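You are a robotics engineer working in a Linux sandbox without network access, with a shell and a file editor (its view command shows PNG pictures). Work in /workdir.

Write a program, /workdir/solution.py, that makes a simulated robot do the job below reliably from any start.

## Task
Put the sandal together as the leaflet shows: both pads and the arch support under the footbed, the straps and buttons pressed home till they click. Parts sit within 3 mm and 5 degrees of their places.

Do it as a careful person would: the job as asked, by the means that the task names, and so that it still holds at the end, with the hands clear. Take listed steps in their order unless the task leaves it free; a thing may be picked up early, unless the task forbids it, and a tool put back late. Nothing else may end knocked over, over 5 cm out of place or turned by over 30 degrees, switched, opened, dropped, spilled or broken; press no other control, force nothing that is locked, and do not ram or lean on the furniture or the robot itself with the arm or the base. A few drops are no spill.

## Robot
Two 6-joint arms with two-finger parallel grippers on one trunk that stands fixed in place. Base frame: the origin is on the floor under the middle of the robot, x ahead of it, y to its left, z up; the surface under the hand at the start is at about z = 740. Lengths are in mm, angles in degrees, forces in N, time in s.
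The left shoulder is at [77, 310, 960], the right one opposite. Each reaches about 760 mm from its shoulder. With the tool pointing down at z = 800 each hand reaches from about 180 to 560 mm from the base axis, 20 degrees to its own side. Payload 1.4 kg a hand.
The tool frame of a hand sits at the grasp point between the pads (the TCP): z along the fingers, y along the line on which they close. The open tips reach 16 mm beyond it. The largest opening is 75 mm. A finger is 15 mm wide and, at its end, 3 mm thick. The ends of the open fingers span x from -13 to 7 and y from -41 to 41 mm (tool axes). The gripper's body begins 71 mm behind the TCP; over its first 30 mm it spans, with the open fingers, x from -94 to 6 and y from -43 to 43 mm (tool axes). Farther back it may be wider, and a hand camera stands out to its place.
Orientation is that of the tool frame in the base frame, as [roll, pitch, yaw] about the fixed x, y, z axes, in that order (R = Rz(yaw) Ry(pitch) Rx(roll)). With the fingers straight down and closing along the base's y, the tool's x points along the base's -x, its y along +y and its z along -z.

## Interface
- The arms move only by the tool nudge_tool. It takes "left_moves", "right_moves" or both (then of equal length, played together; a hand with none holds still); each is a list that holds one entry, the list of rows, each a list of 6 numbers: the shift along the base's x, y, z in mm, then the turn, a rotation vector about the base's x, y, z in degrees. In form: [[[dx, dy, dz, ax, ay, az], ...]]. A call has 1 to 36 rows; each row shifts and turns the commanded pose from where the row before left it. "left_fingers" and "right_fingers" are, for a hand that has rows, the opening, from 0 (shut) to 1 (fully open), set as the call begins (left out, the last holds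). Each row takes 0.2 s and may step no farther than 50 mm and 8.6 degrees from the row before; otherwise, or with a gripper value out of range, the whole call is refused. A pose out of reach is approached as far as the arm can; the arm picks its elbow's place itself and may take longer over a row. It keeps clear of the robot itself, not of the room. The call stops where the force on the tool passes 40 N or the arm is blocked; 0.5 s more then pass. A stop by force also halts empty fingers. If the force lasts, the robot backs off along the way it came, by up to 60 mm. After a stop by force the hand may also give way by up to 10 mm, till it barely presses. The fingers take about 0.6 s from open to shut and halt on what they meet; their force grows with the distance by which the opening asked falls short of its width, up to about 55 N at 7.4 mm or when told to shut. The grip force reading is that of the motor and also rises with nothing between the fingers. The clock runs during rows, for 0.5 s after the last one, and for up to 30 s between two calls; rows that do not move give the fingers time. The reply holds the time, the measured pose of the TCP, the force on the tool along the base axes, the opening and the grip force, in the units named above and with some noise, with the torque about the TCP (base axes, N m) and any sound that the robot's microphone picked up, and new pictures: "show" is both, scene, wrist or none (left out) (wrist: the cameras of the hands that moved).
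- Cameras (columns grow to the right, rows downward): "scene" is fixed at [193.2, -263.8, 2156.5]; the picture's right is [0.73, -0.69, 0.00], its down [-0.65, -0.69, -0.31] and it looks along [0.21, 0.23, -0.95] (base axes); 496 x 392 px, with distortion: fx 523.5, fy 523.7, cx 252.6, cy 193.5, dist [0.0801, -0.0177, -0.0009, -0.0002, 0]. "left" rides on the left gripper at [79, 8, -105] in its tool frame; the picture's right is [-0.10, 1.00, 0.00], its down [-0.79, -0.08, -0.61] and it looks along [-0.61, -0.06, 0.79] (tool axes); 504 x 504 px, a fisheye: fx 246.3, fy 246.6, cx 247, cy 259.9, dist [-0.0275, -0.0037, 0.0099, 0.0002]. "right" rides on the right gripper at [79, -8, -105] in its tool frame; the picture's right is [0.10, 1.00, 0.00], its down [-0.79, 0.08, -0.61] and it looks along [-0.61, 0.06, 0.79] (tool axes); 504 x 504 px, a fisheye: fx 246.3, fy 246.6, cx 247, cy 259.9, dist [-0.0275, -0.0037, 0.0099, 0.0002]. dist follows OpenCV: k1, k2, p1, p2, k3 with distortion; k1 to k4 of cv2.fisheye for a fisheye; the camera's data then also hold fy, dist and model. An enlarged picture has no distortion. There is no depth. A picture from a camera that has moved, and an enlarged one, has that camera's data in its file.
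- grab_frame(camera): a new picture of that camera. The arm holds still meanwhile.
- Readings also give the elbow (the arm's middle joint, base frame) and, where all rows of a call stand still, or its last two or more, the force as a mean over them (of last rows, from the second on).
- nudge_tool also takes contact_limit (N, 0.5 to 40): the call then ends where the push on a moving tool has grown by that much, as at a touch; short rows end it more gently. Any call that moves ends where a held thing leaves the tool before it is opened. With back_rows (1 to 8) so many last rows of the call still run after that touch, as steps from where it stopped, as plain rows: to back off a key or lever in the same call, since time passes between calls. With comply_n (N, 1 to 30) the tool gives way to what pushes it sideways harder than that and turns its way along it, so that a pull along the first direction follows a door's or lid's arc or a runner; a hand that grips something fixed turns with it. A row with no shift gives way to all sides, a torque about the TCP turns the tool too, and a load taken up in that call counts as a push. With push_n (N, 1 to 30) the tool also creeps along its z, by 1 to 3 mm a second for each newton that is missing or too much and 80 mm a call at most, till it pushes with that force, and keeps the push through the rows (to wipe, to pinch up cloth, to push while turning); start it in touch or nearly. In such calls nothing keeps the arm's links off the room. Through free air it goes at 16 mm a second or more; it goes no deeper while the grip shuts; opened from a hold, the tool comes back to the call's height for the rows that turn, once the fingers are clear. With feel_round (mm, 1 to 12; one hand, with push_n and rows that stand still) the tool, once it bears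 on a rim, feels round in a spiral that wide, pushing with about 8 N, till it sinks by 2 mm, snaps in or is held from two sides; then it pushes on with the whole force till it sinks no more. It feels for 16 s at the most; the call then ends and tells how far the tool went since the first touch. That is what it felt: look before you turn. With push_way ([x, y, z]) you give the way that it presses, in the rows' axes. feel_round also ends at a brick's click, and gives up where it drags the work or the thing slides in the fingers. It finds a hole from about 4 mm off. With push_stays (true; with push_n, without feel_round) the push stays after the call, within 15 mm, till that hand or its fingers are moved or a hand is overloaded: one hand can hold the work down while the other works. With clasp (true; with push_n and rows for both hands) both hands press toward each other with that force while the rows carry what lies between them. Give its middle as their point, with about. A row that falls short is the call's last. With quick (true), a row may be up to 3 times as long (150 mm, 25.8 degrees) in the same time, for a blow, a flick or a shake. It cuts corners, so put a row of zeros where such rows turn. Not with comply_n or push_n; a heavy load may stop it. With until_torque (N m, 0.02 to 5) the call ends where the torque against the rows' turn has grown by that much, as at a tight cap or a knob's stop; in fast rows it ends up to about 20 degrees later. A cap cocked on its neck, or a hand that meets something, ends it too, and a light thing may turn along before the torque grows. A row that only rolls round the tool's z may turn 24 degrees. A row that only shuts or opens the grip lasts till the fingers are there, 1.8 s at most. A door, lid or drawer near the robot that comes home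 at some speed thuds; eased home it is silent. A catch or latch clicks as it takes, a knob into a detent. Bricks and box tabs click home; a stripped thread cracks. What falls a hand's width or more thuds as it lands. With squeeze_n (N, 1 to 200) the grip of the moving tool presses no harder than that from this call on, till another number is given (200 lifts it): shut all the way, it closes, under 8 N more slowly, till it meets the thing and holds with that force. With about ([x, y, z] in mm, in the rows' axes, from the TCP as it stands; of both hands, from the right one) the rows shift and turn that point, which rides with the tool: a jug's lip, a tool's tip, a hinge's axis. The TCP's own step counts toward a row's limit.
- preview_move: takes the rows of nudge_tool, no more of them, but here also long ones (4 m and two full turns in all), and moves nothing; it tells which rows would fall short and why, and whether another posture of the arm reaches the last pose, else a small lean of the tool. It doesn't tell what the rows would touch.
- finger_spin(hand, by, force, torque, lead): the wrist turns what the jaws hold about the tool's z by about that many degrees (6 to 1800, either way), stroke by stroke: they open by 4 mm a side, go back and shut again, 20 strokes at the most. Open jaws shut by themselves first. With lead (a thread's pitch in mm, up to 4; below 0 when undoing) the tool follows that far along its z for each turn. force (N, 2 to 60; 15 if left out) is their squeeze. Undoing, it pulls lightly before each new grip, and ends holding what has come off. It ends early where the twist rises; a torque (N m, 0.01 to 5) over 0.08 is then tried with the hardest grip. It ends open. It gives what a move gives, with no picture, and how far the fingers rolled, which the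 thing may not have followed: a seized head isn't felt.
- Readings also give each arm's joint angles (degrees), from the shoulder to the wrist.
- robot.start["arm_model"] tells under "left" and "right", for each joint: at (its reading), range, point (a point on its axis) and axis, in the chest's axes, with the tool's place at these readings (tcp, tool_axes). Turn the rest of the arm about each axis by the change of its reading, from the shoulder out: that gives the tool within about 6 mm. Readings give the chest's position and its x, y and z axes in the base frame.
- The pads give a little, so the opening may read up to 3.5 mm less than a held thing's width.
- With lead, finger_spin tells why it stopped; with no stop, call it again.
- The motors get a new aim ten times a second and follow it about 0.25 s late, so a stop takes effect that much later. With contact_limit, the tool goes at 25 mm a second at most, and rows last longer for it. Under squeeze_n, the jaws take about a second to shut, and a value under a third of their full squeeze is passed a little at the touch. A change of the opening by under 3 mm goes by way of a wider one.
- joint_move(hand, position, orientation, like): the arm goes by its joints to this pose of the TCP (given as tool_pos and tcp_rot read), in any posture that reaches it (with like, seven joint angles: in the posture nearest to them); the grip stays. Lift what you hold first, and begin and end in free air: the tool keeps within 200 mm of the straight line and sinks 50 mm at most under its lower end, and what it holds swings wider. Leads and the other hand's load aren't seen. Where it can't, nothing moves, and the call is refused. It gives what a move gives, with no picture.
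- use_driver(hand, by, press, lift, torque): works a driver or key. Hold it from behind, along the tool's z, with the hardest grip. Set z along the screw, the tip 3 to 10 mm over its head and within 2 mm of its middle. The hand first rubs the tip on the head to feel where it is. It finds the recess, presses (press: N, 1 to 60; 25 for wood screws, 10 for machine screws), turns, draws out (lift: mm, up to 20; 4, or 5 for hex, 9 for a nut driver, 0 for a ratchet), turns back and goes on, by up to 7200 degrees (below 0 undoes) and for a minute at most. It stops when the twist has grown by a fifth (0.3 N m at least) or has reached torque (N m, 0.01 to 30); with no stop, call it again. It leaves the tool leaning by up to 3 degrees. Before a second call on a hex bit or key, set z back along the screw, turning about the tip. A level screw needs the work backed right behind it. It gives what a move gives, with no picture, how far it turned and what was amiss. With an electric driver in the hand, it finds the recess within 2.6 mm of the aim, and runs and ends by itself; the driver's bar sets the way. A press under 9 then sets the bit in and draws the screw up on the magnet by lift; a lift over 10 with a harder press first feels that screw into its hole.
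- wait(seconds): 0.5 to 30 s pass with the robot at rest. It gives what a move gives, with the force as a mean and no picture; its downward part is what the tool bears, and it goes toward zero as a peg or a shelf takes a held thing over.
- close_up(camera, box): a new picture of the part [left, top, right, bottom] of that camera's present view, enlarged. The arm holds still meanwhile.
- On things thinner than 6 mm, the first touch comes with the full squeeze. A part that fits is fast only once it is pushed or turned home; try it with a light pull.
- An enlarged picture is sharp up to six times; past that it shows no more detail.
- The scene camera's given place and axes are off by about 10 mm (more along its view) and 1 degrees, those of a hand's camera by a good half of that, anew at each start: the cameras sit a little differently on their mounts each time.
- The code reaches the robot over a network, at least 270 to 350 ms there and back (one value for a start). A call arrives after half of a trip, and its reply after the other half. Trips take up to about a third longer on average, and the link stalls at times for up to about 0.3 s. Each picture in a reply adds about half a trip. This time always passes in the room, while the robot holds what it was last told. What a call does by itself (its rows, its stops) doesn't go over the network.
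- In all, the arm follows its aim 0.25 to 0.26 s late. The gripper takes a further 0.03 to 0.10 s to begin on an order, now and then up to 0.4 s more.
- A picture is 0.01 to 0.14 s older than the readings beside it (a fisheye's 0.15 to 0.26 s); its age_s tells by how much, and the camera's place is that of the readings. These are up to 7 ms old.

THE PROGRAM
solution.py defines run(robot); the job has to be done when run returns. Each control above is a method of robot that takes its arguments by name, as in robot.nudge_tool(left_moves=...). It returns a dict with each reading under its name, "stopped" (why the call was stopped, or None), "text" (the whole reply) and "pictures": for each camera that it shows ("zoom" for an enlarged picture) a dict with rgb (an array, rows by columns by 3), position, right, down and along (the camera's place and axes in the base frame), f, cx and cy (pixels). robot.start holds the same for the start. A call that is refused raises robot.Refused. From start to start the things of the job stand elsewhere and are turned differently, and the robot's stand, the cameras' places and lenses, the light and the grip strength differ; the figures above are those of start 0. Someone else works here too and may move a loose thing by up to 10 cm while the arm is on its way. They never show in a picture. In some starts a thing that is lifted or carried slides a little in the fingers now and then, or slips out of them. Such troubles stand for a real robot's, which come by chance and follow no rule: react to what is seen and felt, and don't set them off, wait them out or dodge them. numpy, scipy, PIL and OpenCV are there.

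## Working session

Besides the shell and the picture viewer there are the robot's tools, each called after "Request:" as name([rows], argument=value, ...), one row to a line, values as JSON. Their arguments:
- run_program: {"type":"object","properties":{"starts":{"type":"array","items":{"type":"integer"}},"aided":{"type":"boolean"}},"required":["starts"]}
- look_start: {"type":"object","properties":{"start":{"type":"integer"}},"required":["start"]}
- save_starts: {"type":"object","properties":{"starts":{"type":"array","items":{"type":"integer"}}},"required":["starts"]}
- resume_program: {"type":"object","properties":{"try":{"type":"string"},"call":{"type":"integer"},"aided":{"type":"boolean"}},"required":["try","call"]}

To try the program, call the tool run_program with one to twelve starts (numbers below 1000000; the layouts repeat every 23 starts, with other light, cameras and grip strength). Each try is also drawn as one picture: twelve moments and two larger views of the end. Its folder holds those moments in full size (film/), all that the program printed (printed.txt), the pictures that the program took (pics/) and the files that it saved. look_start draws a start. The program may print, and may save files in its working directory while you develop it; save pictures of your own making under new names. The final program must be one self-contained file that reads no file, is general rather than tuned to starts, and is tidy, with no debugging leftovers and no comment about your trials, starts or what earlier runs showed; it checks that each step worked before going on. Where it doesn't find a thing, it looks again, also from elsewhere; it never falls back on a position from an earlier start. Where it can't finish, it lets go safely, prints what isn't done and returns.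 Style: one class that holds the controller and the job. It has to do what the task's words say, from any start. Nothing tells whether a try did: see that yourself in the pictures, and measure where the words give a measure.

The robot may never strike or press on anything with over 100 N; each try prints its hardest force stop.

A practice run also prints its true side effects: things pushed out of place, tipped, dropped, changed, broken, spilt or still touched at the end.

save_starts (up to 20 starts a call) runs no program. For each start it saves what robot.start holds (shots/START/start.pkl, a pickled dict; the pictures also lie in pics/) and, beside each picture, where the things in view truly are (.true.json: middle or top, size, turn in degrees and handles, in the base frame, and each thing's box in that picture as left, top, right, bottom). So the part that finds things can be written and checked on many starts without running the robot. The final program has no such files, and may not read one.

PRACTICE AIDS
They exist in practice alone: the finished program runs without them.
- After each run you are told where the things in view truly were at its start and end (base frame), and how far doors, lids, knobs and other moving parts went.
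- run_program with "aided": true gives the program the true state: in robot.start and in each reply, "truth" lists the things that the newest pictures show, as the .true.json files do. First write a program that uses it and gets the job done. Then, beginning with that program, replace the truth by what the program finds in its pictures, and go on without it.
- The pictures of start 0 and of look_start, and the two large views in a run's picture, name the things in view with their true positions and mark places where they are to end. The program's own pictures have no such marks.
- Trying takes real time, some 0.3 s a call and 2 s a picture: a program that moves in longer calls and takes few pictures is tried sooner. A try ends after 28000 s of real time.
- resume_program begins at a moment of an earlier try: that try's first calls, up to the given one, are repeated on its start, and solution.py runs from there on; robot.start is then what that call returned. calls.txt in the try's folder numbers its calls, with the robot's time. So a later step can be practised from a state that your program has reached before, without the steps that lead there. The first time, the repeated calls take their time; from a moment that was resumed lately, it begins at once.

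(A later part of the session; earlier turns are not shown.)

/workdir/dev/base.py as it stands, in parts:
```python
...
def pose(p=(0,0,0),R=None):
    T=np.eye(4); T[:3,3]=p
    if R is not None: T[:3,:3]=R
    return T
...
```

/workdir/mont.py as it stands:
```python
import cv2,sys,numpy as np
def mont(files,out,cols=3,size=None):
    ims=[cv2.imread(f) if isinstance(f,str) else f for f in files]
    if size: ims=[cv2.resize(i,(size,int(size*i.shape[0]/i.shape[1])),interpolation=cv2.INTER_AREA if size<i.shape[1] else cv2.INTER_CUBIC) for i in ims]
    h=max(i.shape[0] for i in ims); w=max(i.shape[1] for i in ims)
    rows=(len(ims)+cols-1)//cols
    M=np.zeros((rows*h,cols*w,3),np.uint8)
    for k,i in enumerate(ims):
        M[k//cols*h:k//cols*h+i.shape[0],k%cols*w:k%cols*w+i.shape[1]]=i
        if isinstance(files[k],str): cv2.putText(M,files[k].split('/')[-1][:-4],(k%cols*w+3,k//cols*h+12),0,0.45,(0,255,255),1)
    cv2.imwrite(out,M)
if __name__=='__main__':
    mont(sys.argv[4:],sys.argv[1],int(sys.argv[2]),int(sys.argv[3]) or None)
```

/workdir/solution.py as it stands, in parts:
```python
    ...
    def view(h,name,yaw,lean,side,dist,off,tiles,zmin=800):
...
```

View /workdir/pics/a.png

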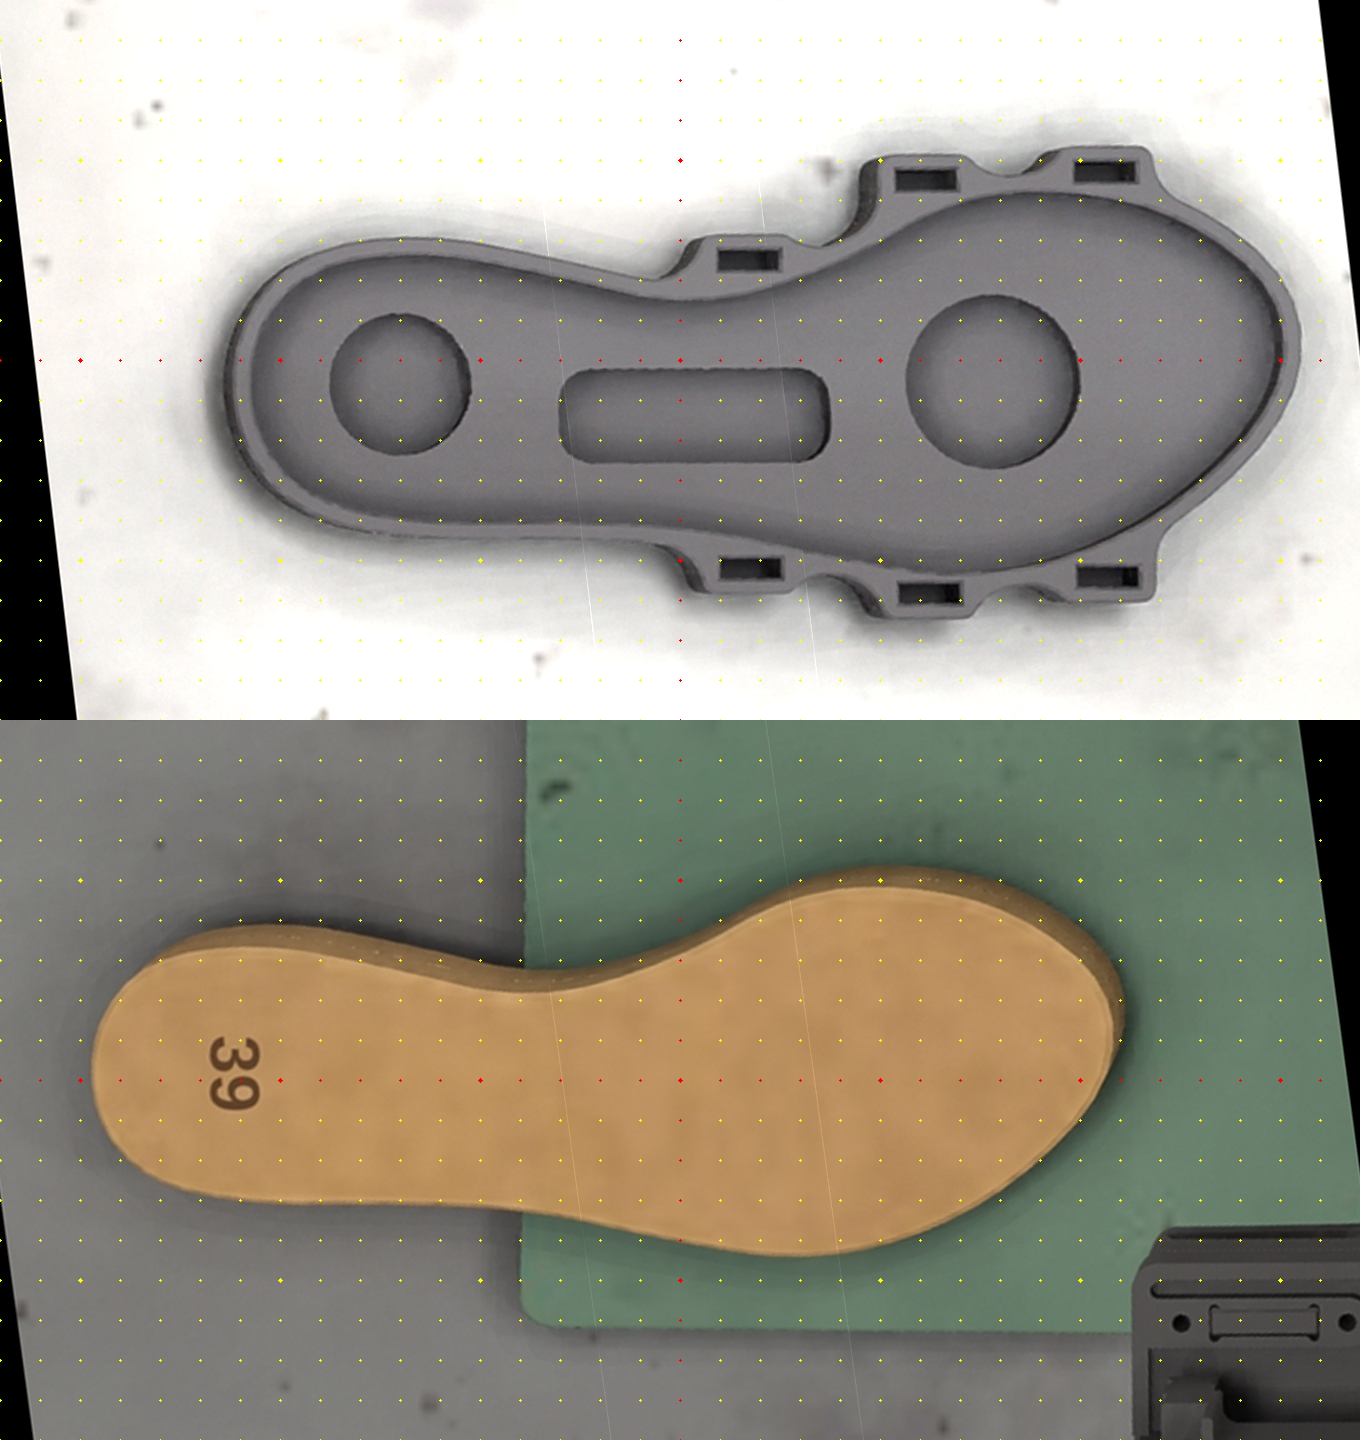

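```bash
mkdir -p /workdir/src; cd /workdir; cat > src/10_geom.py <<'E'
from types import SimpleNamespace as Record

import cv2
import numpy as np
from scipy.interpolate import CubicSpline
from scipy.spatial.transform import Rotation

# ---------------------------------------------------------------- rigid motions (mm, degrees)

X, Y, Z = np.eye(3)
HANDS = ("left", "right")
TABLE = 740.0


def unit(v):
    v = np.asarray(v, float)
    return v / (np.linalg.norm(v, axis=-1, keepdims=True) + 1e-12)


def norm(v):
    return float(np.linalg.norm(v))


def turn(vector):
    """The 4x4 turn about the origin by a rotation vector."""
    T = np.eye(4)
    T[:3, :3] = cv2.Rodrigues(np.radians(np.asarray(vector, float)))[0]
    return T


def shift(vector):
    T = np.eye(4)
    T[:3, 3] = vector
    return T


def frame(origin, x, y, z):
    T = shift(origin)
    T[:3, :3] = Rotation.from_matrix(np.array([x, y, z], float).T).as_matrix()
    return T


def inv(T):
    out = np.eye(4)
    out[:3, :3] = T[:3, :3].T
    out[:3, 3] = -T[:3, :3].T @ T[:3, 3]
    return out


def apply(T, points):
    return np.asarray(points, float) @ T[:3, :3].T + T[:3, 3]


def rotvec(T):
    return Rotation.from_matrix(T[:3, :3]).as_rotvec(degrees=True)


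def moved(T, step):
    """T shifted by step[:3] and turned about its own origin by step[3:], in the outer axes."""
    out = turn(step[3:]) @ T
    out[:3, 3] = T[:3, 3] + step[:3]
    return out


def gap(T, start):
    """The step that takes start to T."""
    return np.r_[T[:3, 3] - start[:3, 3], rotvec(T @ inv(start))]


def raised(T, height):
    return shift(Z * height) @ T


def angle(a, b):
    return float(np.degrees(np.arccos(np.clip(unit(a) @ unit(b), -1, 1))))


def heading(v):
    return float(np.degrees(np.arctan2(v[1], v[0])))


def swing(a, b):
    """The shortest turn that takes direction a to direction b."""
    return turn(unit(np.cross(a, b)) * angle(a, b))


def down(yaw=0.0, lean=0.0):
    """A tool that points down, its camera looking toward yaw, its tips leaning that way by lean."""
    return turn(Z * yaw) @ turn(Y * (180 - lean))


# ---------------------------------------------------------------- cameras

def project(cam, points):
    """Pixels of points that are given in the camera's axes."""
    x, y, z = np.atleast_2d(points).T
    k = cam.get("dist")
    if cam.get("model") == "fisheye":
        r = np.hypot(x, y) + 1e-9
        t = np.arctan2(r, z)
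        s = t * np.polyval([k[3], k[2], k[1], k[0], 1], t * t) / r
        x, y = x * s, y * s
    else:
        z = np.maximum(z, 1e-3)
        x, y = x / z, y / z
        if k is not None:
            r2 = np.minimum(x * x + y * y, 2.0)
            s = np.polyval([k[4], k[1], k[0], 1], r2)
            x, y = (x * s + 2 * k[2] * x * y + k[3] * (r2 + 2 * x * x),
                    y * s + 2 * k[3] * x * y + k[2] * (r2 + 2 * y * y))
    return np.c_[cam["f"] * x + cam["cx"], cam.get("fy", cam["f"]) * y + cam["cy"]]


def rays(cam, pixels):
    """Directions, in the camera's axes, in which it sees these pixels."""
    pixels = np.atleast_2d(np.asarray(pixels, float))
    flat = (pixels - [cam["cx"], cam["cy"]]) / cam["f"]
    for _ in range(8):
        out = np.c_[flat, np.ones(len(flat))]
        if cam.get("model") == "fisheye":
            t = np.linalg.norm(flat, axis=1)
            out = np.c_[unit(flat) * np.sin(t)[:, None], np.cos(t)]
        flat = flat + (pixels - project(cam, out)) / cam["f"]
    return unit(out)


def camera_pose(cam):
    return frame(cam["position"], cam["right"], cam["down"], cam["along"])


def sample(image, pixels):
    """Interpolated values of an image at an (n, m, 2) array of pixels."""
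    return cv2.remap(image, pixels.astype(np.float32), None, cv2.INTER_LINEAR,
                     borderMode=cv2.BORDER_REPLICATE)


E
cat > src/20_solid.py <<'E'
# ---------------------------------------------------------------- solids and their outlines

def loft(rings, caps=(True, True), sign=1, crease=None, recess=False):
    """A skin through rings of equally many points, as vertices, triangles and edges.

    sign tells whether the skin shows more (1) or less (-1) of the part's tint than what lies
    beyond its edges, and 0 that it only hides things. A recess begins at its rim and is seen
    from inside. The edges of ring number crease count even where they are no silhouette.
    """
    rings = np.asarray(rings, float)
    r, n = rings.shape[:2]
    V = rings.reshape(-1, 3)
    at = np.arange(r * n).reshape(r, n)
    after = np.roll(at, -1, 1)
    quads = np.stack([at[:-1], after[:-1], after[1:], at[1:]], -1)
    normal = unit(np.cross(V[quads[..., 2]] - V[quads[..., 0]], V[quads[..., 3]] - V[quads[..., 1]]))
    middle = V[quads].mean(2)
    ends = [unit(np.cross(V[at[k]], V[after[k]]).sum(0)) for k in (0, -1)]
    along = np.sign(ends[0] @ (rings[1].mean(0) - rings[0].mean(0))) or 1.0
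    side = -along if recess else along
    first = np.tile(-ends[0] * along, (1, n, 1))
    last = np.tile(ends[1] * side, (1, n, 1))
    normals = np.concatenate([first, normal * side, last])
    inward = [rings[k] + np.cross(ends[k], V[after[k]] - rings[k]) * s for k, s in ((0, 1 - 2 * recess), (-1, 1))]
    middles = np.concatenate([inward[0][None], middle, inward[1][None]])

    def pairs(faces):
        return np.concatenate([np.stack([faces[:-1], faces[1:]], 2).reshape(-1, 2, 3),
                               np.stack([np.roll(faces[1:-1], 1, 1), faces[1:-1]], 2).reshape(-1, 2, 3)])

    edges = np.concatenate([np.stack([at, after], -1).reshape(-1, 2), np.stack([at[:-1], at[1:]], -1).reshape(-1, 2)])
    way = unit(V[edges[:, 1]] - V[edges[:, 0]])[:, None]
    into = pairs(middles) - V[edges[:, :1]]
    into = unit(into - way * (into * way).sum(-1, keepdims=True))
    quads = quads.reshape(-1, 4)
    triangles = [quads[:, :3], quads[:, [0, 2, 3]]]
    i = np.arange(n // 2)
    for k, cap in zip((0, -1), caps):
        if cap and not recess:
            triangles += [at[k][np.c_[i, i + 1, n - 1 - i]], at[k][np.c_[i + 1, n - 2 - i, n - 1 - i]]]
    creased = np.zeros(len(edges), bool)
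    if crease is not None:
        creased[at[crease]] = True
    return Record(V=V, triangles=np.concatenate(triangles), edges=edges, normals=pairs(normals), into=into,
                  crease=creased, sign=np.full(len(edges), sign))


def solid(tint, *lofts):
    """Lofts joined to one part. tint weighs the logarithms of red, green and blue."""
    first = np.cumsum([0] + [len(part.V) for part in lofts])
    out = Record(tint=np.array(tint, np.float32))
    for key in vars(lofts[0]):
        indexed = key in ("triangles", "edges")
        setattr(out, key, np.concatenate([getattr(part, key) + k if indexed else getattr(part, key)
                                          for part, k in zip(lofts, first)]))
    return out


def prism(outline, levels, **options):
    """A loft of a counter-clockwise outline, drawn in by inset at each (z, inset) of levels."""
    ahead = unit(np.roll(outline, -1, 0) - outline)
    both = ahead + np.roll(ahead, 1, 0)
    inward = both[:, ::-1] * [-1, 1] / (both * ahead).sum(1, keepdims=True)
    return loft([np.c_[outline + inward * inset, np.full(len(outline), z)] for z, inset in levels], **options)


def circle(radius, centre=(0, 0), n=32):
    a = np.arange(n) * 2 * np.pi / n
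    return np.c_[np.cos(a), np.sin(a)] * radius + centre


def oblong(length, width, radius=0.0, centre=(0, 0)):
    corners = np.array([(1, 1), (-1, 1), (-1, -1), (1, -1)]) * (np.array([length, width]) / 2 - radius)
    a = np.radians(np.arange(4)[:, None] * 90 + np.linspace(0, 90, 6 if radius else 1))
    return (corners[:, None] + radius * np.stack([np.cos(a), np.sin(a)], -1)).reshape(-1, 2) + centre


def smooth(points, pieces):
    """A closed spline through points."""
    points = np.vstack([points, points[:1]])
    s = np.r_[0, np.cumsum(np.linalg.norm(np.diff(points, axis=0), axis=1) ** 0.5)]
    at = np.interp(np.arange((len(s) - 1) * pieces) / pieces, np.arange(len(s)), s)
    return CubicSpline(s, points, bc_type="periodic")(at)


def hidden(points, triangles, margin=0.8):
    """Which points lie behind one of the triangles; all is given in a camera's axes."""
    out = np.zeros(len(points), bool)
    triangles = triangles[(triangles[..., 2] > 5).all(1)]
    flat = triangles[..., :2] / triangles[..., 2:]
    p = points[:, :2] / np.maximum(points[:, 2:], 1)
    low, high = flat.min(1), flat.max(1)
    i, j = np.nonzero((p[:, :1] >= low[:, 0]) & (p[:, :1] <= high[:, 0]) & (p[:, 1:] >= low[:, 1]) & (p[:, 1:] <= high[:, 1]))
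    d = flat[j] - p[i, None]
    w = d[:, [1, 2, 0], 0] * d[:, [2, 0, 1], 1] - d[:, [1, 2, 0], 1] * d[:, [2, 0, 1], 0]
    w = w / (w.sum(1, keepdims=True) + 1e-15)
    nearness = (w / triangles[j, :, 2]).sum(1)
    out[i[(w > 0).all(1) & (nearness * (points[i, 2] - margin) > 1)]] = True
    return out


def contour(shape, T, view, count=260):
    """Points on the visible edges of a shape whose pose is T in the axes of the view's camera."""
    a, b = shape.V[shape.edges[:, 0]], shape.V[shape.edges[:, 1]]
    front = (shape.normals * (inv(T)[:3, 3] - a)[:, None]).sum(-1) > 0
    e = np.flatnonzero(((front[:, 0] != front[:, 1]) | (shape.crease & front.all(1))) & (shape.sign != 0))
    size = np.array(view.cam["rgb"].shape[1::-1])
    ends = [np.clip(project(view.cam, apply(T, p[e])), 0, size) for p in (a, b)]
    run = np.r_[0, np.cumsum(np.linalg.norm(ends[0] - ends[1], axis=1))]
    s = np.arange(0.7, run[-1], max(1.5, run[-1] / count))
    k = np.searchsorted(run, s) - 1
    t, e = ((s - run[k]) / (run[k + 1] - run[k]))[:, None], e[k]
    P = a[e] + t * (b[e] - a[e])
    seen = apply(T, P)
    u = project(view.cam, seen)
    along = unit(project(view.cam, apply(T, P + 0.1 * unit(b[e] - a[e]))) - u)
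    inside = project(view.cam, apply(T, P + 0.1 * shape.into[e, 1 - front[e, 0]])) - u
    n = along[:, ::-1] * [1, -1]
    n *= -np.sign((n * inside).sum(1, keepdims=True))
    keep = (u > 3).all(1) & (u < size - 4).all(1) & (seen[:, 2] > 10)
    if keep.any():
        beside = rays(view.cam, u + n * view.cam["f"] * 0.25 / np.maximum(seen[:, 2:], 10))
        keep &= ~hidden(beside * np.linalg.norm(seen, axis=1, keepdims=True), apply(T, shape.V)[shape.triangles])
        for other in view.blockers:
            keep &= ~hidden(seen, other, 0.3)
        if view.mask is not None:
            col, row = np.clip(u, 0, size - 1).astype(int).T
            keep &= view.mask[row, col] == 0
    return Record(P=P[keep], u=u[keep], n=n[keep], sign=shape.sign[e][keep], edge=e[keep], t=t[keep])


def find_edges(view, tint, outline, reach):
    """How far out along each normal the picture has the edge, and how clear that is (0 to 1)."""
    s = np.arange(-reach - 3, reach + 3.1, 0.5)
    along = outline.n[:, ::-1] * [1, -1]
    line = outline.u[:, None] + outline.n[:, None] * s[:, None]
    rgb = sum(sample(view.rgb, line + along[:, None] * d) for d in (-1, 0, 1)) / 3
    level = np.log(rgb + 6) @ tint * outline.sign[:, None]
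    fall = level[:, 4:-8] - level[:, 8:-4]
    fall = np.minimum(fall, 0.35 + 0.3 * fall)
    best = np.argmax(fall * (1 - 0.6 * (s[6:-6] / (reach + 0.5)) ** 2), 1)
    rows = np.arange(len(best))[:, None]
    near = rgb[rows, best[:, None] + np.arange(13)]
    mix = (near * (near[:, 1:4].mean(1) - near[:, 9:12].mean(1))[:, None]).sum(-1)
    slope = np.maximum(mix[:, 2:-4] - mix[:, 4:-2], 0)
    slope = np.maximum(slope - 0.4 * slope.max(1, keepdims=True), 1e-9)
    offset = s[best + 6] + (slope * np.arange(-1.5, 1.6, 0.5)).sum(1) / slope.sum(1)
    return offset, np.clip((fall[rows[:, 0], best] - 0.03) / 0.15, 0, 1)


def make_view(cam, pose, blockers=(), mask=None):
    """A picture with its camera's pose, and what hides things in it (triangles or a mask)."""
    return Record(cam=cam, pose=pose, rgb=cam["rgb"].astype(np.float32), blockers=list(blockers), mask=mask)


E
cat > dev/shapes.py <<'E'
import sys,pickle,glob
exec(open('/workdir/src/10_geom.py').read()); exec(open('/workdir/src/20_solid.py').read())
np.set_printoptions(precision=2,suppress=True,linewidth=200)
sys.path.insert(0,'/workdir')
from mont import mont
def px(p):
    p=(np.array(p,float)-[768.5,382.5])*[1,-1]/4.05; a=np.radians(-0.55)
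    return p@np.array([[np.cos(a),np.sin(a)],[-np.sin(a),np.cos(a)]])
OUT0=px([(236,385),(240,345),(255,308),(282,275),(320,252),(365,240),(420,237),(480,243),(540,256),(600,271),(650,279),(675,277),(692,262),(700,242),(712,236),(780,235),(795,241),(812,248),(835,246),(860,232),(876,205),(878,170),(888,157),(955,155),(968,160),(985,172),(1010,177),(1040,170),(1058,153),(1072,147),(1138,146),(1149,155),(1157,180),(1175,197),(1220,224),(1265,265),(1292,305),(1301,345),(1293,388),(1265,435),(1220,483),(1175,520),(1160,545),(1156,590),(1145,601),(1075,602),(1060,595),(1045,585),(1020,585),(990,594),(975,610),(962,618),(895,619),(884,610),(872,588),(850,576),(820,574),(798,582),(785,592),(718,593),(706,584),(700,565),(680,549),(640,541),(560,536),(480,536),(410,535),(350,525),(300,503),(262,468),(242,428)])
OUT0=np.roll(OUT0[::-1],1,0)
IN0=px([(251,385),(257,340),(280,298),(325,267),(400,254),(480,260),(560,277),(640,296),(700,300),(770,290),(840,261),(910,222),(980,198),(1050,193),(1120,201),(1190,226),(1250,272),(1283,345),(1250,428),(1190,487),(1120,531),(1050,560),(980,573),(910,569),(840,556),(770,541),(700,529),(640,523),(560,520),(480,520),(400,518),(325,499),(280,465),(257,425)])
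IN0=np.roll(IN0[::-1],1,0)
def nrm(o):
    t=unit(np.roll(o,-1,0)-np.roll(o,1,0)); return t[:,::-1]*[1,-1]
G=(1/3,1/3,1/3)
def outsole(p):
    o=OUT0+nrm(OUT0)*p['o'][:,None]; i=IN0+nrm(IN0)*p['i'][:,None]; fl=p['floor'][0]; L,W,c=p['slot']
    parts=[prism(smooth(o,2),[(0,0),(19-p['bev'][0],0),(19,p['bev'][0])],caps=(False,False),sign=-1),
      prism(smooth(i,3),[(19,-p['bev'][1]),(19-p['bev'][1],0),(fl,0)],recess=True,crease=1)]
    for ol in (circle(p['heel'][2],p['heel'][:2]),circle(p['ball'][2],p['ball'][:2]),oblong(*p['arch'][2:],p['arch'][:2])):
        parts.append(prism(ol,[(fl,0),(fl-5,0)],recess=True,crease=0))
    for x,y,s in p['slots'].reshape(3,3):
        for k in(-1,1): parts.append(prism(oblong(L,W,0,(x,y+k*s/2)),[(19,-c),(19-c,0),(9,0)],recess=True,crease=1))
    return solid(G,*parts)
S=px([(748,260),(751,569),(926,180),(930,593),(1105,172),(1108,576)]).reshape(3,2,2)
P_OUT=dict(o=np.zeros(len(OUT0)),i=np.zeros(len(IN0)),floor=[13.],bev=[.8,.5],slot=[15,5,1.],heel=[*px((401,384)),17.5],ball=[*px((993,381)),21.5],arch=[*px((695,416)),67,23.2,8.5],slots=np.c_[S.mean(1),S[:,0,1]-S[:,1,1]].ravel())
def footbed(p):
    i=IN0+nrm(IN0)*p['i'][:,None]; b=p['bev']
    return solid((1,0,-1),prism(smooth(i,3),[(0,b[1]),(b[1],0),(18-b[0],0),(18,b[0])]))
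def strap(p,tint,stud):
    half,top,leg,ex,th,crown,cw=p['arch']; tl,tw,tt,tc=p['tab']; bev=p['bev'][0]
    a=np.linspace(0,np.pi/2,400); y=half*np.cos(a).clip(0)**(2/ex); z=leg+(top-leg)*np.sin(a)**(2/ex)
    y=np.r_[half,y]; z=np.r_[tl,z]; s=np.r_[0,np.cumsum(np.hypot(np.diff(y),np.diff(z)))]
    k=np.linspace(0,s[-1],len(p['d'])+1); c=np.c_[np.interp(k,s,y),np.interp(k,s,z)]; c=np.vstack([c,c[-2::-1]*[-1,1]])
    t=unit(np.gradient(c,axis=0)); t[0]=[0,1]; t[-1]=[0,-1]; n=t[:,::-1]*[1,-1]
    d=np.r_[0,p['d'],p['d'][-2::-1],0]+np.r_[0,p['asym'],0,-p['asym'][::-1],0]
    c=c+n*d[:,None]
    outer=c+n*th/2; inner=c-n*(th/2+crown*np.maximum(0,1-np.abs(c[:,:1])/cw))
    w=p['w'][0]/2
    rings=[[(x,*q) for x,q in((w-bev,o),(w,o-m*bev),(w,i+m*bev),(w-bev,i),(bev-w,i),(-w,i+m*bev),(-w,o-m*bev),(bev-w,o))] for o,i,m in zip(outer,inner,n)]
    parts=[loft(rings)]+[prism(oblong(tw,tt,0,(0,k*half)),[(0,tc),(tc,0),(tl,0)],caps=(True,False)) for k in(-1,1)]
    if stud:
        r,h,sc,z0=p['stud']; parts.append(prism(circle(r,n=12),[(top+th/2,0),(h-sc,0),(h,sc)],sign=0))
    out=solid(tint,*parts); out.outer=outer; out.inner=inner
    return out
def PS(span,h,stud): return dict(arch=[span/2-2.5,h-2.5-(6.5 if stud else 0),18,3,5,3,18],tab=[9,14,4,1.2],bev=[1.],w=[22.],d=np.zeros(12),asym=np.zeros(11),stud=[2.7,h,1.2,0])
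def draw(view,shape,T,res=None):
    a=np.clip(view.cam['rgb'][:,:,::-1]*1.5,0,255).astype('uint8').copy(); c=contour(shape,T,view,500)
    for u in c.u: cv2.circle(a,(int(u[0]*16+.5),int(u[1]*16+.5)),10,(0,255,0),-1,cv2.LINE_AA,4)
    return a
def search(view,shape,T,R):
    """best image shift of the outline, returned as a turn of the camera"""
    c=contour(shape,T,view,200)
    if len(c.u)<10: return T,0
    L=cv2.GaussianBlur(np.log(view.rgb+6)@shape.tint,(0,0),2.5); gx=cv2.Sobel(L,-1,1,0)/8; gy=cv2.Sobel(L,-1,0,1)/8
    s=np.arange(-R,R+1,3.); D=np.stack(np.meshgrid(s,s),-1).reshape(-1,2); U=c.u[None]+D[:,None]
    g=np.dstack([gx,gy]); g=g/(np.linalg.norm(g,axis=2,keepdims=True)+0.02)
    g=cv2.remap(g,U.astype('float32'),None,cv2.INTER_LINEAR)
    sc=-(g*(c.n*c.sign[:,None])).sum(-1).mean(1); k=sc.argmax(); m=c.u.mean(0)
    a,b=rays(view.cam,[m,m+D[k]]); return swing(a,b)@T,sc[k]
def bundle(make,p,sig,stations,iters,show=None,free=True):
    """stations: list of [views,T]; joint fit of poses and shape"""
    p={k:np.array(v,float) for k,v in p.items()}; p0={k:v.copy() for k,v in p.items()}
    keys=[(k,i) for k in p if k in sig for i in range(len(p[k])) if np.broadcast_to(sig[k],len(p[k]))[i]>0] if free else []
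    sg=np.array([np.broadcast_to(sig[k],len(p[k]))[i] for k,i in keys]); n=len(keys); N=n+6*len(stations)
    for reach in iters:
        sh=make(p); dV=[]
        for k,i in keys:
            q=dict(p); q[k]=p[k].copy(); q[k][i]+=.01; dV.append((make(q).V-sh.V)/.01)
        dV=np.array(dV).reshape(n,len(sh.V),3); Js=[];rs=[];ws=[];ids=[]
        for si,(views,T) in enumerate(stations):
            for v in views:
                C=v.pose@T; c=contour(sh,C,v,500)
                if len(c.u)<5: continue
                off,w=find_edges(v,sh.tint,c,reach); Xc=apply(C,c.P)
                g=np.stack([((project(v.cam,Xc+.01*a)-c.u)*c.n).sum(1)/.01 for a in np.eye(3)],1); go=g@C[:3,:3]
                J=np.zeros((len(off),N)); E=sh.edges[c.edge]
                J[:,:n]=np.einsum('pnk,nk->np',dV[:,E[:,0]]*(1-c.t)+dV[:,E[:,1]]*c.t,go)
                J[:,n+6*si:n+6*si+6]=np.c_[go,np.radians(np.cross(c.P,go))]
                Js.append(J);rs.append(off);ws.append(w);ids.append(np.full(len(w),si))
        J=np.vstack(Js);r=np.concatenate(rs);w=np.concatenate(ws);ids=np.concatenate(ids); x=np.zeros(N)
        pr=np.r_[1/sg**2,np.tile([.02]*3+[.05]*3,len(stations))]; x0=np.r_[[p0[k][i]-p[k][i] for k,i in keys],np.zeros(N-n)]
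        for _ in range(5):
            W=w/(1+((r-J@x)/max(.5,reach/4))**2)/max(1,reach/3)**2
            H=J.T@(J*W[:,None])+np.diag(pr); x=np.linalg.solve(H,J.T@(W*r)+pr*x0)
        for (k,i),d in zip(keys,x): p[k][i]+=d
        for si,s in enumerate(stations): d=x[n+6*si:n+6*si+6]; s[1]=s[1]@shift(d[:3])@turn(d[3:])
    e=np.abs(r-J@x); print('med res',np.array([np.median(e[(ids==i)&(w>.5)]) for i in range(len(stations))]),'inl',np.array([np.mean((e[ids==i]<1)&(w[ids==i]>.3)) for i in range(len(stations))]))
    return p
def load(runs,tag,objpose):
    """stations of zoom pictures with one camera pose each; view.pose maps the first camera to this camera"""
    st=[]
    for run in runs:
        D=pickle.load(open(f'/workdir/runs/{run}/log.pkl','rb')); prev=None
        for e in D['log']:
            if e['name']!='close_up': prev=None; continue
            if e['tag']!=tag: continue
            cam=e['r']['pictures']['zoom']; C=camera_pose(cam)
            if cam['f']<300: continue
            if prev is None or prev[1]!=e['k']['camera']: prev=(C,e['k']['camera']); st.append([[],inv(C)@objpose(run,D['start']['truth'])])
            v=make_view(cam,inv(C)@prev[0]); v.read=C; v.entry=e; v.run=run; st[-1][0].append(v)
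    return st
def flat(name,z):
    def f(run,truth):
        t=[t for t in truth if t['name']==name][0]; return shift([*t['centre'][:2],t['foot_top_z'][0]])@turn(Z*t['yaw'])
    return f
E
cat > dev/m_out.py <<'E'
exec(open('/workdir/dev/shapes.py').read())
st=load(['007_start29','006_start6'],'sandal outsole',flat('sandal outsole',0))
sh=outsole({k:np.array(v) for k,v in P_OUT.items()})
for s in st:
    v=s[0][len(s[0])//2]; T,sc=search(v,sh,v.pose@s[1],90); s[1]=inv(v.pose)@T; print(round(sc,2),end=' ')
bundle(outsole,P_OUT,{},st,[20,14,14,10,10,6,6,4,4],free=False)
p=bundle(outsole,P_OUT,dict(o=1,i=1,floor=2,bev=.3,slot=[1,1,.2],heel=1,ball=1,arch=1,slots=1),st,[5,4,3,3,2,2,2,2])
for k in p: print(k,p[k])
sh=outsole(p); print(sh.V.min(0),sh.V.max(0))
pickle.dump((p,st),open('/workdir/dev/out.pkl','wb'))
mont([draw(v,sh,v.pose@s[1]) for s in st for v in s[0]][1:23:3],'/workdir/pics/a.png',4)
E
time python3 dev/m_out.py
```

```text
0.44 0.15 0.19 0.16 0.13 0.28 0.28 0.19 0.36 med res [0.62 0.92 2.31 1.   2.45 0.86 0.96 1.01 0.47] inl [0.61 0.39 0.11 0.4  0.06 0.42 0.44 0.41 0.69]
med res [0.22 0.2  1.14 0.19 1.55 0.17 0.21 0.2  0.15] inl [0.83 0.78 0.14 0.82 0.07 0.8  0.83 0.82 0.81]
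o [ 0.45  0.46  0.78  1.18  0.8   0.76  1.1   0.96  0.24 -0.05  0.82  0.45  0.13  0.02  0.76  0.    0.1   0.3   0.25 -0.3  -0.36  0.43 -0.28 -0.28  0.   -0.2  -0.37 -0.52 -0.53 -0.79 -0.04  0.09  0.02
 -0.43 -0.57  0.19  1.07  0.44  0.04 -0.06  0.26  0.36  0.32  0.23  0.28  0.71  0.27  0.7   0.29  0.37  0.3  -0.1   0.25  0.58  0.26  0.31 -0.02  0.05 -0.66 -0.02  0.32 -0.23  0.42 -0.14 -0.39 -0.46
 -0.59 -0.36 -0.26 -0.02  0.14]
i [-0.28 -0.22  0.31  0.53  0.31  0.77  0.61  0.47  0.18  0.3   0.13 -0.13 -0.44 -0.27  0.18 -0.27 -0.46 -0.27  0.51  0.21  0.5   0.54  0.48 -0.31  0.01  0.68 -0.11  0.03 -0.34 -0.54 -0.55 -0.85 -0.88
 -0.64]
floor [11.17]
bev [1.42 1.52]
slot [14.87  4.88  1.47]
heel [-89.55   0.2   17.65]
ball [57.1   0.1  21.65]
arch [-16.73  -7.92  67.23  23.43   8.16]
slots [ -4.77  -7.72  76.06  39.12  -1.18 102.01  83.02   1.66  99.92]
[-131.93  -58.69    0.  ] [131.    58.39  19.  ]
real	0m26.197s
user	0m24.536s
sys	0m4.182s
```

View /workdir/pics/a.png

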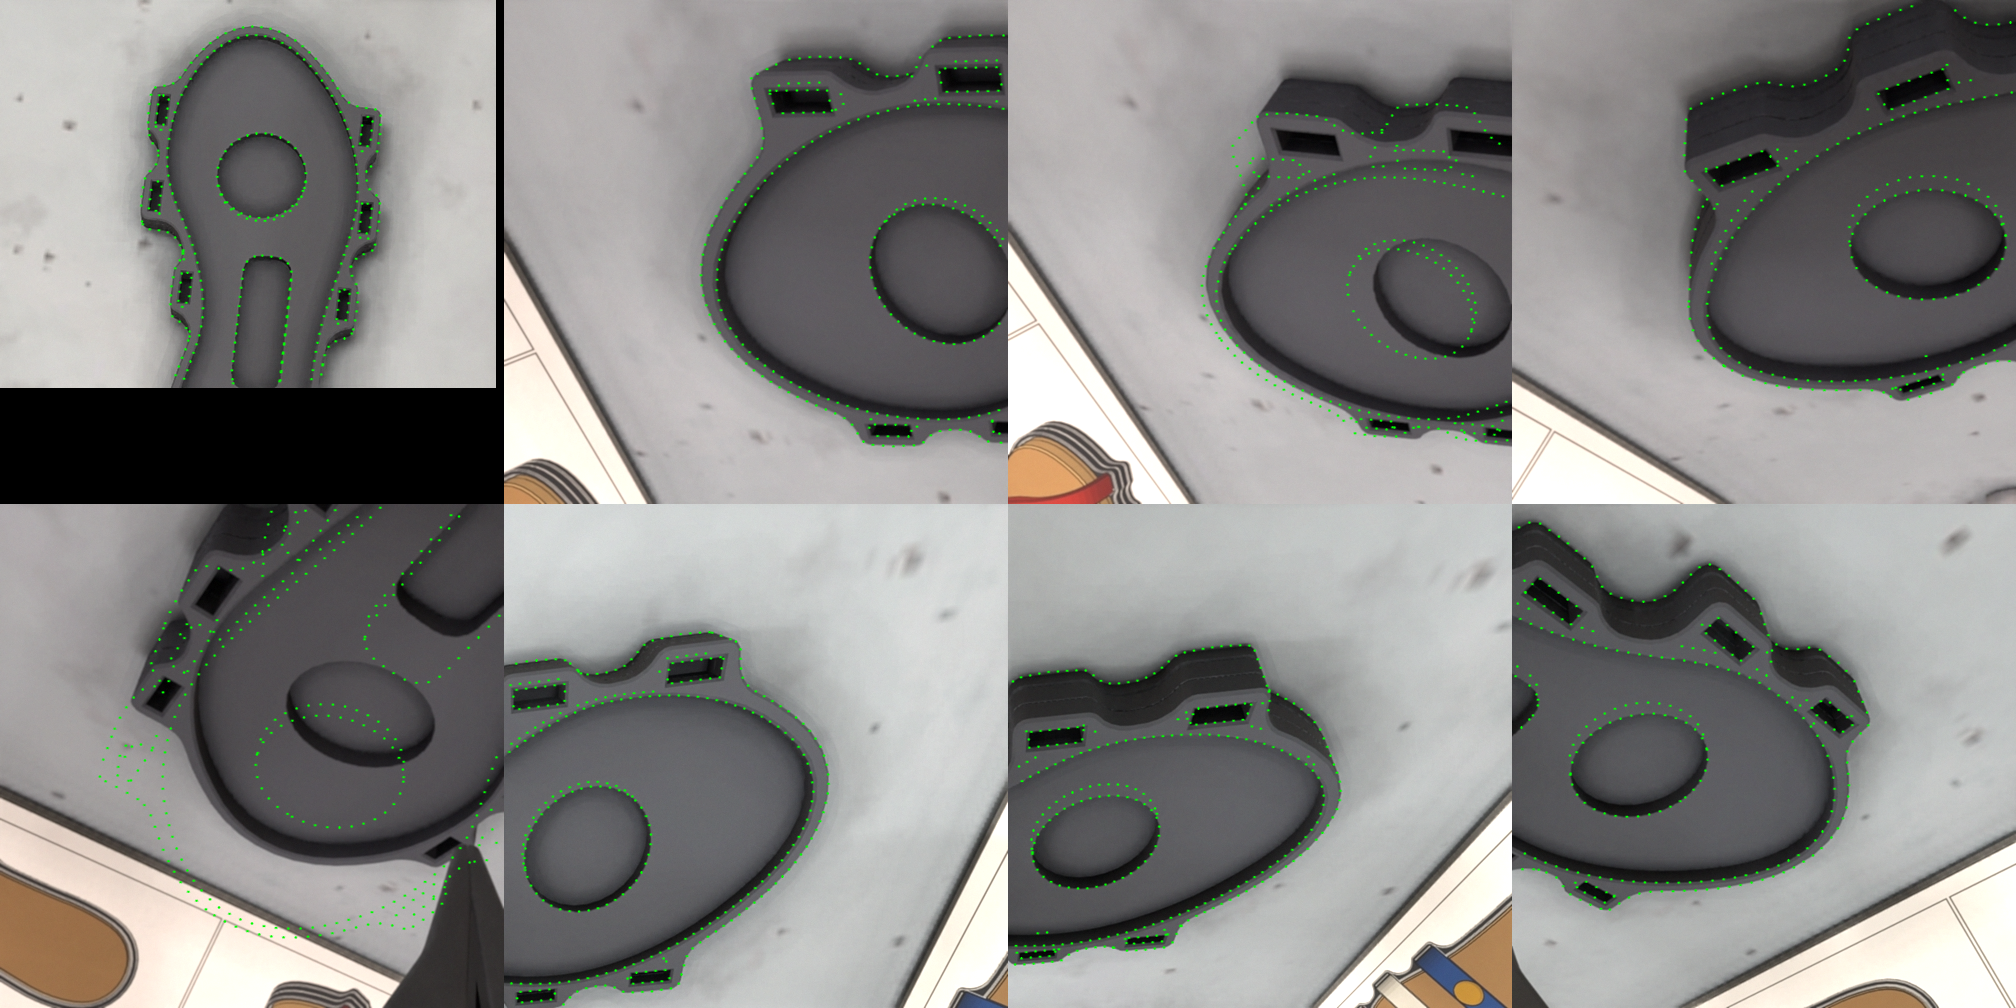

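```bash
cd /workdir; python3 - <<'E'
s=open('src/20_solid.py').read()
s=s.replace("""    return Record(V=V, triangles=np.concatenate(triangles), edges=edges, normals=pairs(normals), into=into,
                  crease=creased, sign=np.full(len(edges), sign))""","""    signs = np.full(len(edges), sign)
    if recess:
        signs[(r - 1) * n:] = 0
    return Record(V=V, triangles=np.concatenate(triangles), edges=edges, normals=pairs(normals), into=into,
                  crease=creased, sign=signs)""")
open('src/20_solid.py','w').write(s)
s=open('dev/shapes.py').read()
s=s.replace("    e=np.abs(r-J@x); print(","    e=np.abs(r-J@x)\n    if show=='score': return np.mean((e<1)&(w>.3))\n    print(")
s+='''
def init(make,p,st,alts=(np.eye(4),),R=90,rolls=(0,-3,3)):
    p={k:np.array(v,float) for k,v in p.items()}; sh=make(p)
    for s in st:
        c=[]
        for A in alts:
            for r in rolls:
                for v in s[0][:3]:
                    T=s[1]@A; m=T[:3,3]; T,sc=search(v,sh,v.pose@turn(unit(m)*r)@T,R); c.append((sc,inv(v.pose)@T))
        c.sort(key=lambda a:-a[0]); best=(-1,None)
        for sc,T in c[:5]:
            t=[s[0],T]; q=bundle(make,p,{},[t],[20,14,10,10,6,4,3],'score',free=False)
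            if q>best[0]: best=(q,t[1])
        s[1]=best[1]; print(round(best[0],2),end=' ',flush=True)
    print()
'''
open('dev/shapes.py','w').write(s)
E
cat > dev/m_out.py <<'E'
exec(open('/workdir/dev/shapes.py').read())
st=load(['007_start29','006_start6'],'sandal outsole',flat('sandal outsole',0))
p=pickle.load(open('/workdir/dev/out.pkl','rb'))[0]
init(outsole,p,st)
p=bundle(outsole,p,dict(o=1,i=1,floor=2,bev=.3,slot=[1,1,.3],heel=1,ball=1,arch=1,slots=1),st,[5,4,3,3,2,2,2,2])
for k in p: 
    if len(p[k])<12: print(k,p[k])
sh=outsole(p); print(sh.V.min(0),sh.V.max(0))
pickle.dump((p,st),open('/workdir/dev/out.pkl','wb'))
for s in st:
    v=s[0][0]; W=shift([451,14.5,740])@turn(Z*2)@inv(s[1]); print(v.entry['k']['camera'],gap(W,v.read))
st=load(['007_start29','006_start6'],'footbed',flat('footbed',0))
q=dict(i=p['i']-.75,bev=[1.5,.5])
init(footbed,q,st)
q=bundle(footbed,q,dict(i=.5,bev=.5),st,[5,4,3,3,2,2,2,2]); print(q['i']-p['i'],q['bev']); sh=footbed(q); print(sh.V.min(0),sh.V.max(0))
pickle.dump((q,st),open('/workdir/dev/foot.pkl','wb'))
E
cat > dev/m_strap.py <<'E'
exec(open('/workdir/dev/shapes.py').read())
def place(name,h):
    def f(run,truth):
        t=[t for t in truth if t['name']==name][0]; return shift(t['centre'])@turn(Z*t['yaw'])
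    return f
out={}; ims=[]
for name,span,h,tint,stud,runs in (('toe strap',105,53,(1,-.6,-.4),False,['006_start6','006_start10','007_start33']),('middle strap',107,72,(0,0,1),True,['006_start6','006_start7','007_start30']),('instep strap',81,86,(-1,0,1),True,['006_start6','006_start7','007_start29'])):
    make=lambda p:strap(p,tint,stud); p=PS(span,h,stud); st=[]
    for run in runs:
        t=[t for t in pickle.load(open(f'/workdir/runs/{run}/log.pkl','rb'))['start']['truth'] if t['name']==name][0]
        s=load([run],name,place(name,h)); lo=shift([0,0,-h/2])
        if t['tilt']>60: alts=[turn(Z*a)@turn(Y*90)@lo for a in(0,90,180,270)]
        else: alts=[turn(X*a)@lo for a in {0:[0],5:[5,-5]}[t['tilt']]]
        full=[x[0] for x in s]
        for x in s: x[0]=x[0][:1]
        init(make,p,s,alts,rolls=(0,-4,4))
        for x,f in zip(s,full): x[0]=f
        st+=s
    sig=dict(arch=[.3,1,10,1,1,2,8],tab=[1,1,.5,.3],bev=.3)
    p=bundle(make,p,sig,st,[14,10,8,6,6,5,4,3,3,2,2]); print(name,p['arch'],p['tab'],p['bev'])
    p=bundle(make,p,dict(sig,d=.5,asym=.5),st,[4,3,3,2,2])
    for k in p: print(' ',k,p[k])
    sh=make(p); print(sh.V.min(0),sh.V.max(0)); out[name]=(p,st)
    ims+=[draw(s[0][0],sh,s[1]) for s in st[1::3]][:4]
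pickle.dump(out,open('/workdir/dev/straps.pkl','wb')); mont(ims,'/workdir/pics/a.png',4,400)
E
export OMP_NUM_THREADS=1 OPENBLAS_NUM_THREADS=1; python3 dev/m_out.py > o1.txt 2>&1 & time python3 dev/m_strap.py; wait; cat o1.txt
```

```text
1.0 0.83 0.82 0.93 0.81 0.82 
0.86 0.78 0.88 0.85 
0.79 0.76 0.47 0.71 
med res [0.11 0.19 0.11 0.1  0.15 0.17 0.12 0.12 0.12 0.1  0.24 0.27 0.8  0.25] inl [1.   0.88 0.88 0.93 0.9  0.92 0.99 0.94 0.96 1.   0.94 0.93 0.36 0.94]
toe strap [49.83 50.11 16.2   2.88  5.02  3.41 24.87] [ 9.88 13.97  3.94  1.16] [1.07]
med res [0.1  0.19 0.11 0.11 0.14 0.17 0.13 0.1  0.13 0.13 0.23 0.26 0.78 0.24] inl [1.   0.88 0.88 0.93 0.9  0.93 0.99 0.94 0.97 1.   0.94 0.93 0.38 0.94]
  arch [49.79 50.01 15.08  2.99  5.02  3.44 24.7 ]
  tab [ 9.87 13.88  3.94  1.13]
  bev [1.1]
  w [22.]
  d [-0.03 -0.03 -0.02 -0.06 -0.19 -0.18 -0.15 -0.19 -0.   -0.02  0.02  0.13]
  asym [-0.01 -0.02 -0.03  0.   -0.05 -0.03 -0.02  0.01  0.01  0.02  0.01]
  stud [ 2.7 53.   1.2  0. ]
[-11.   -52.29   0.  ] [11.   52.29 52.65]
0.88 0.88 0.76 0.83 
0.67 0.87 0.8 0.82 0.44 
0.4 0.78 0.72 0.6 0.81 
med res [0.11 0.13 0.21 0.08 0.42 0.13 0.16 0.14 0.98 0.5  0.23 0.23 0.5  0.19] inl [0.92 0.92 0.82 0.96 0.67 0.96 0.96 0.92 0.44 0.41 0.95 0.87 0.58 0.97]
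middle strap [51.02 63.12 14.78  2.92  4.92  3.45 25.56] [ 9.56 13.84  4.    1.11] [0.93]
med res [0.11 0.12 0.2  0.11 0.38 0.13 0.15 0.11 1.01 0.43 0.19 0.22 0.46 0.19] inl [0.92 0.92 0.81 0.96 0.68 0.96 0.95 0.92 0.43 0.47 0.95 0.89 0.59 0.97]
  arch [51.13 63.22 14.34  2.94  4.91  3.46 25.5 ]
  tab [ 9.58 13.87  4.02  1.14]
  bev [0.91]
  w [22.]
  d [-0.06 -0.08  0.05 -0.01 -0.09 -0.07 -0.   -0.04 -0.03 -0.02 -0.06  0.08]
  asym [-0.02 -0.02  0.02 -0.1  -0.12 -0.11  0.02 -0.01 -0.04 -0.04  0.  ]
  stud [ 2.7 72.   1.2  0. ]
[-11.   -53.58   0.  ] [11.   53.58 72.  ]
0.83 0.81 
0.88 0.81 0.91 0.86 0.84 0.86 
0.74 0.81 0.69 0.8 
med res [0.11 0.15 0.11 0.16 0.05 0.1  0.12 0.14 0.15 0.17 0.2  0.18] inl [0.96 0.94 0.92 0.93 0.95 0.9  0.92 0.93 0.94 0.92 0.9  0.97]
instep strap [38.05 77.46 15.04  2.9   5.04  3.62 25.37] [10.   13.99  3.93  1.21] [1.02]
med res [0.1  0.13 0.11 0.15 0.05 0.1  0.11 0.13 0.14 0.16 0.17 0.15] inl [0.95 0.94 0.92 0.93 0.95 0.89 0.91 0.93 0.94 0.93 0.9  0.97]
  arch [38.13 77.53 14.1   2.92  5.04  3.62 25.65]
  tab [10.   14.06  3.92  1.22]
  bev [1.01]
  w [22.]
  d [-0.   -0.05  0.01  0.02  0.04  0.03 -0.04 -0.06  0.03  0.02 -0.08  0.08]
  asym [-0.    0.04  0.03  0.06  0.14  0.14  0.17  0.1   0.09  0.02  0.01]
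  stud [ 2.7 86.   1.2  0. ]
[-11.   -40.65   0.  ] [11.   40.65 86.  ]
0.93 0.96 0.96 0.96 0.93 0.98 0.96 0.99 0.99 
med res [0.2  0.2  0.17 0.18 0.21 0.17 0.21 0.19 0.14] inl [0.93 0.96 0.97 0.96 0.95 0.99 0.96 0.98 0.99]
floor [10.93]
bev [1.77 1.78]
slot [14.84  4.88  1.73]
heel [-89.43   0.1   17.64]
ball [57.18  0.15 21.64]
arch [-16.62  -7.94  67.22  23.41   8.13]
slots [ -4.66  -7.72  76.01  39.21  -1.15 101.96  83.1    1.74  99.88]
[-131.87  -58.77    0.  ] [131.1   58.52  19.  ]
scene [-13.78  -2.35 -19.09   0.45   0.19  -0.24]
right [12.76 11.92 -0.55 -3.52 -2.82  5.07]
right [12.1  10.78  2.37 -3.61 -3.82  4.16]
right [13.6   7.08 -3.66 -3.02 -3.79  4.47]
right [10.6  -3.83 -2.42 -4.41 -2.66  3.73]
left [3.79 9.44 9.18 0.74 0.13 0.81]
left [ 2.54 15.03  6.04  0.42  0.47  0.94]
left [-4.93 13.04  7.97  0.59  0.55  0.92]
scene [-2.33  1.01 -3.22 -0.12 -0.21 -0.63]
1.0 0.93 0.95 1.0 0.97 1.0 
med res [0.13 0.19 0.17 0.14 0.18 0.08] inl [1.   0.99 1.   1.   0.99 1.  ]
[-0.54 -0.58 -0.5  -0.74 -0.82 -0.97 -0.88 -0.85 -0.9  -0.83 -0.84 -0.83 -1.03 -0.99 -1.01 -0.95 -0.93 -0.85 -0.73 -0.76 -0.67 -0.71 -0.72 -0.74 -0.82 -0.84 -0.93 -0.96 -1.   -0.98 -0.93 -0.85 -0.63
 -0.54] [1.64 1.  ]
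[-126.8   -46.22    0.  ] [126.08  46.06  18.  ]
real	1m12.511s
user	1m46.922s
sys	0m16.370s
```

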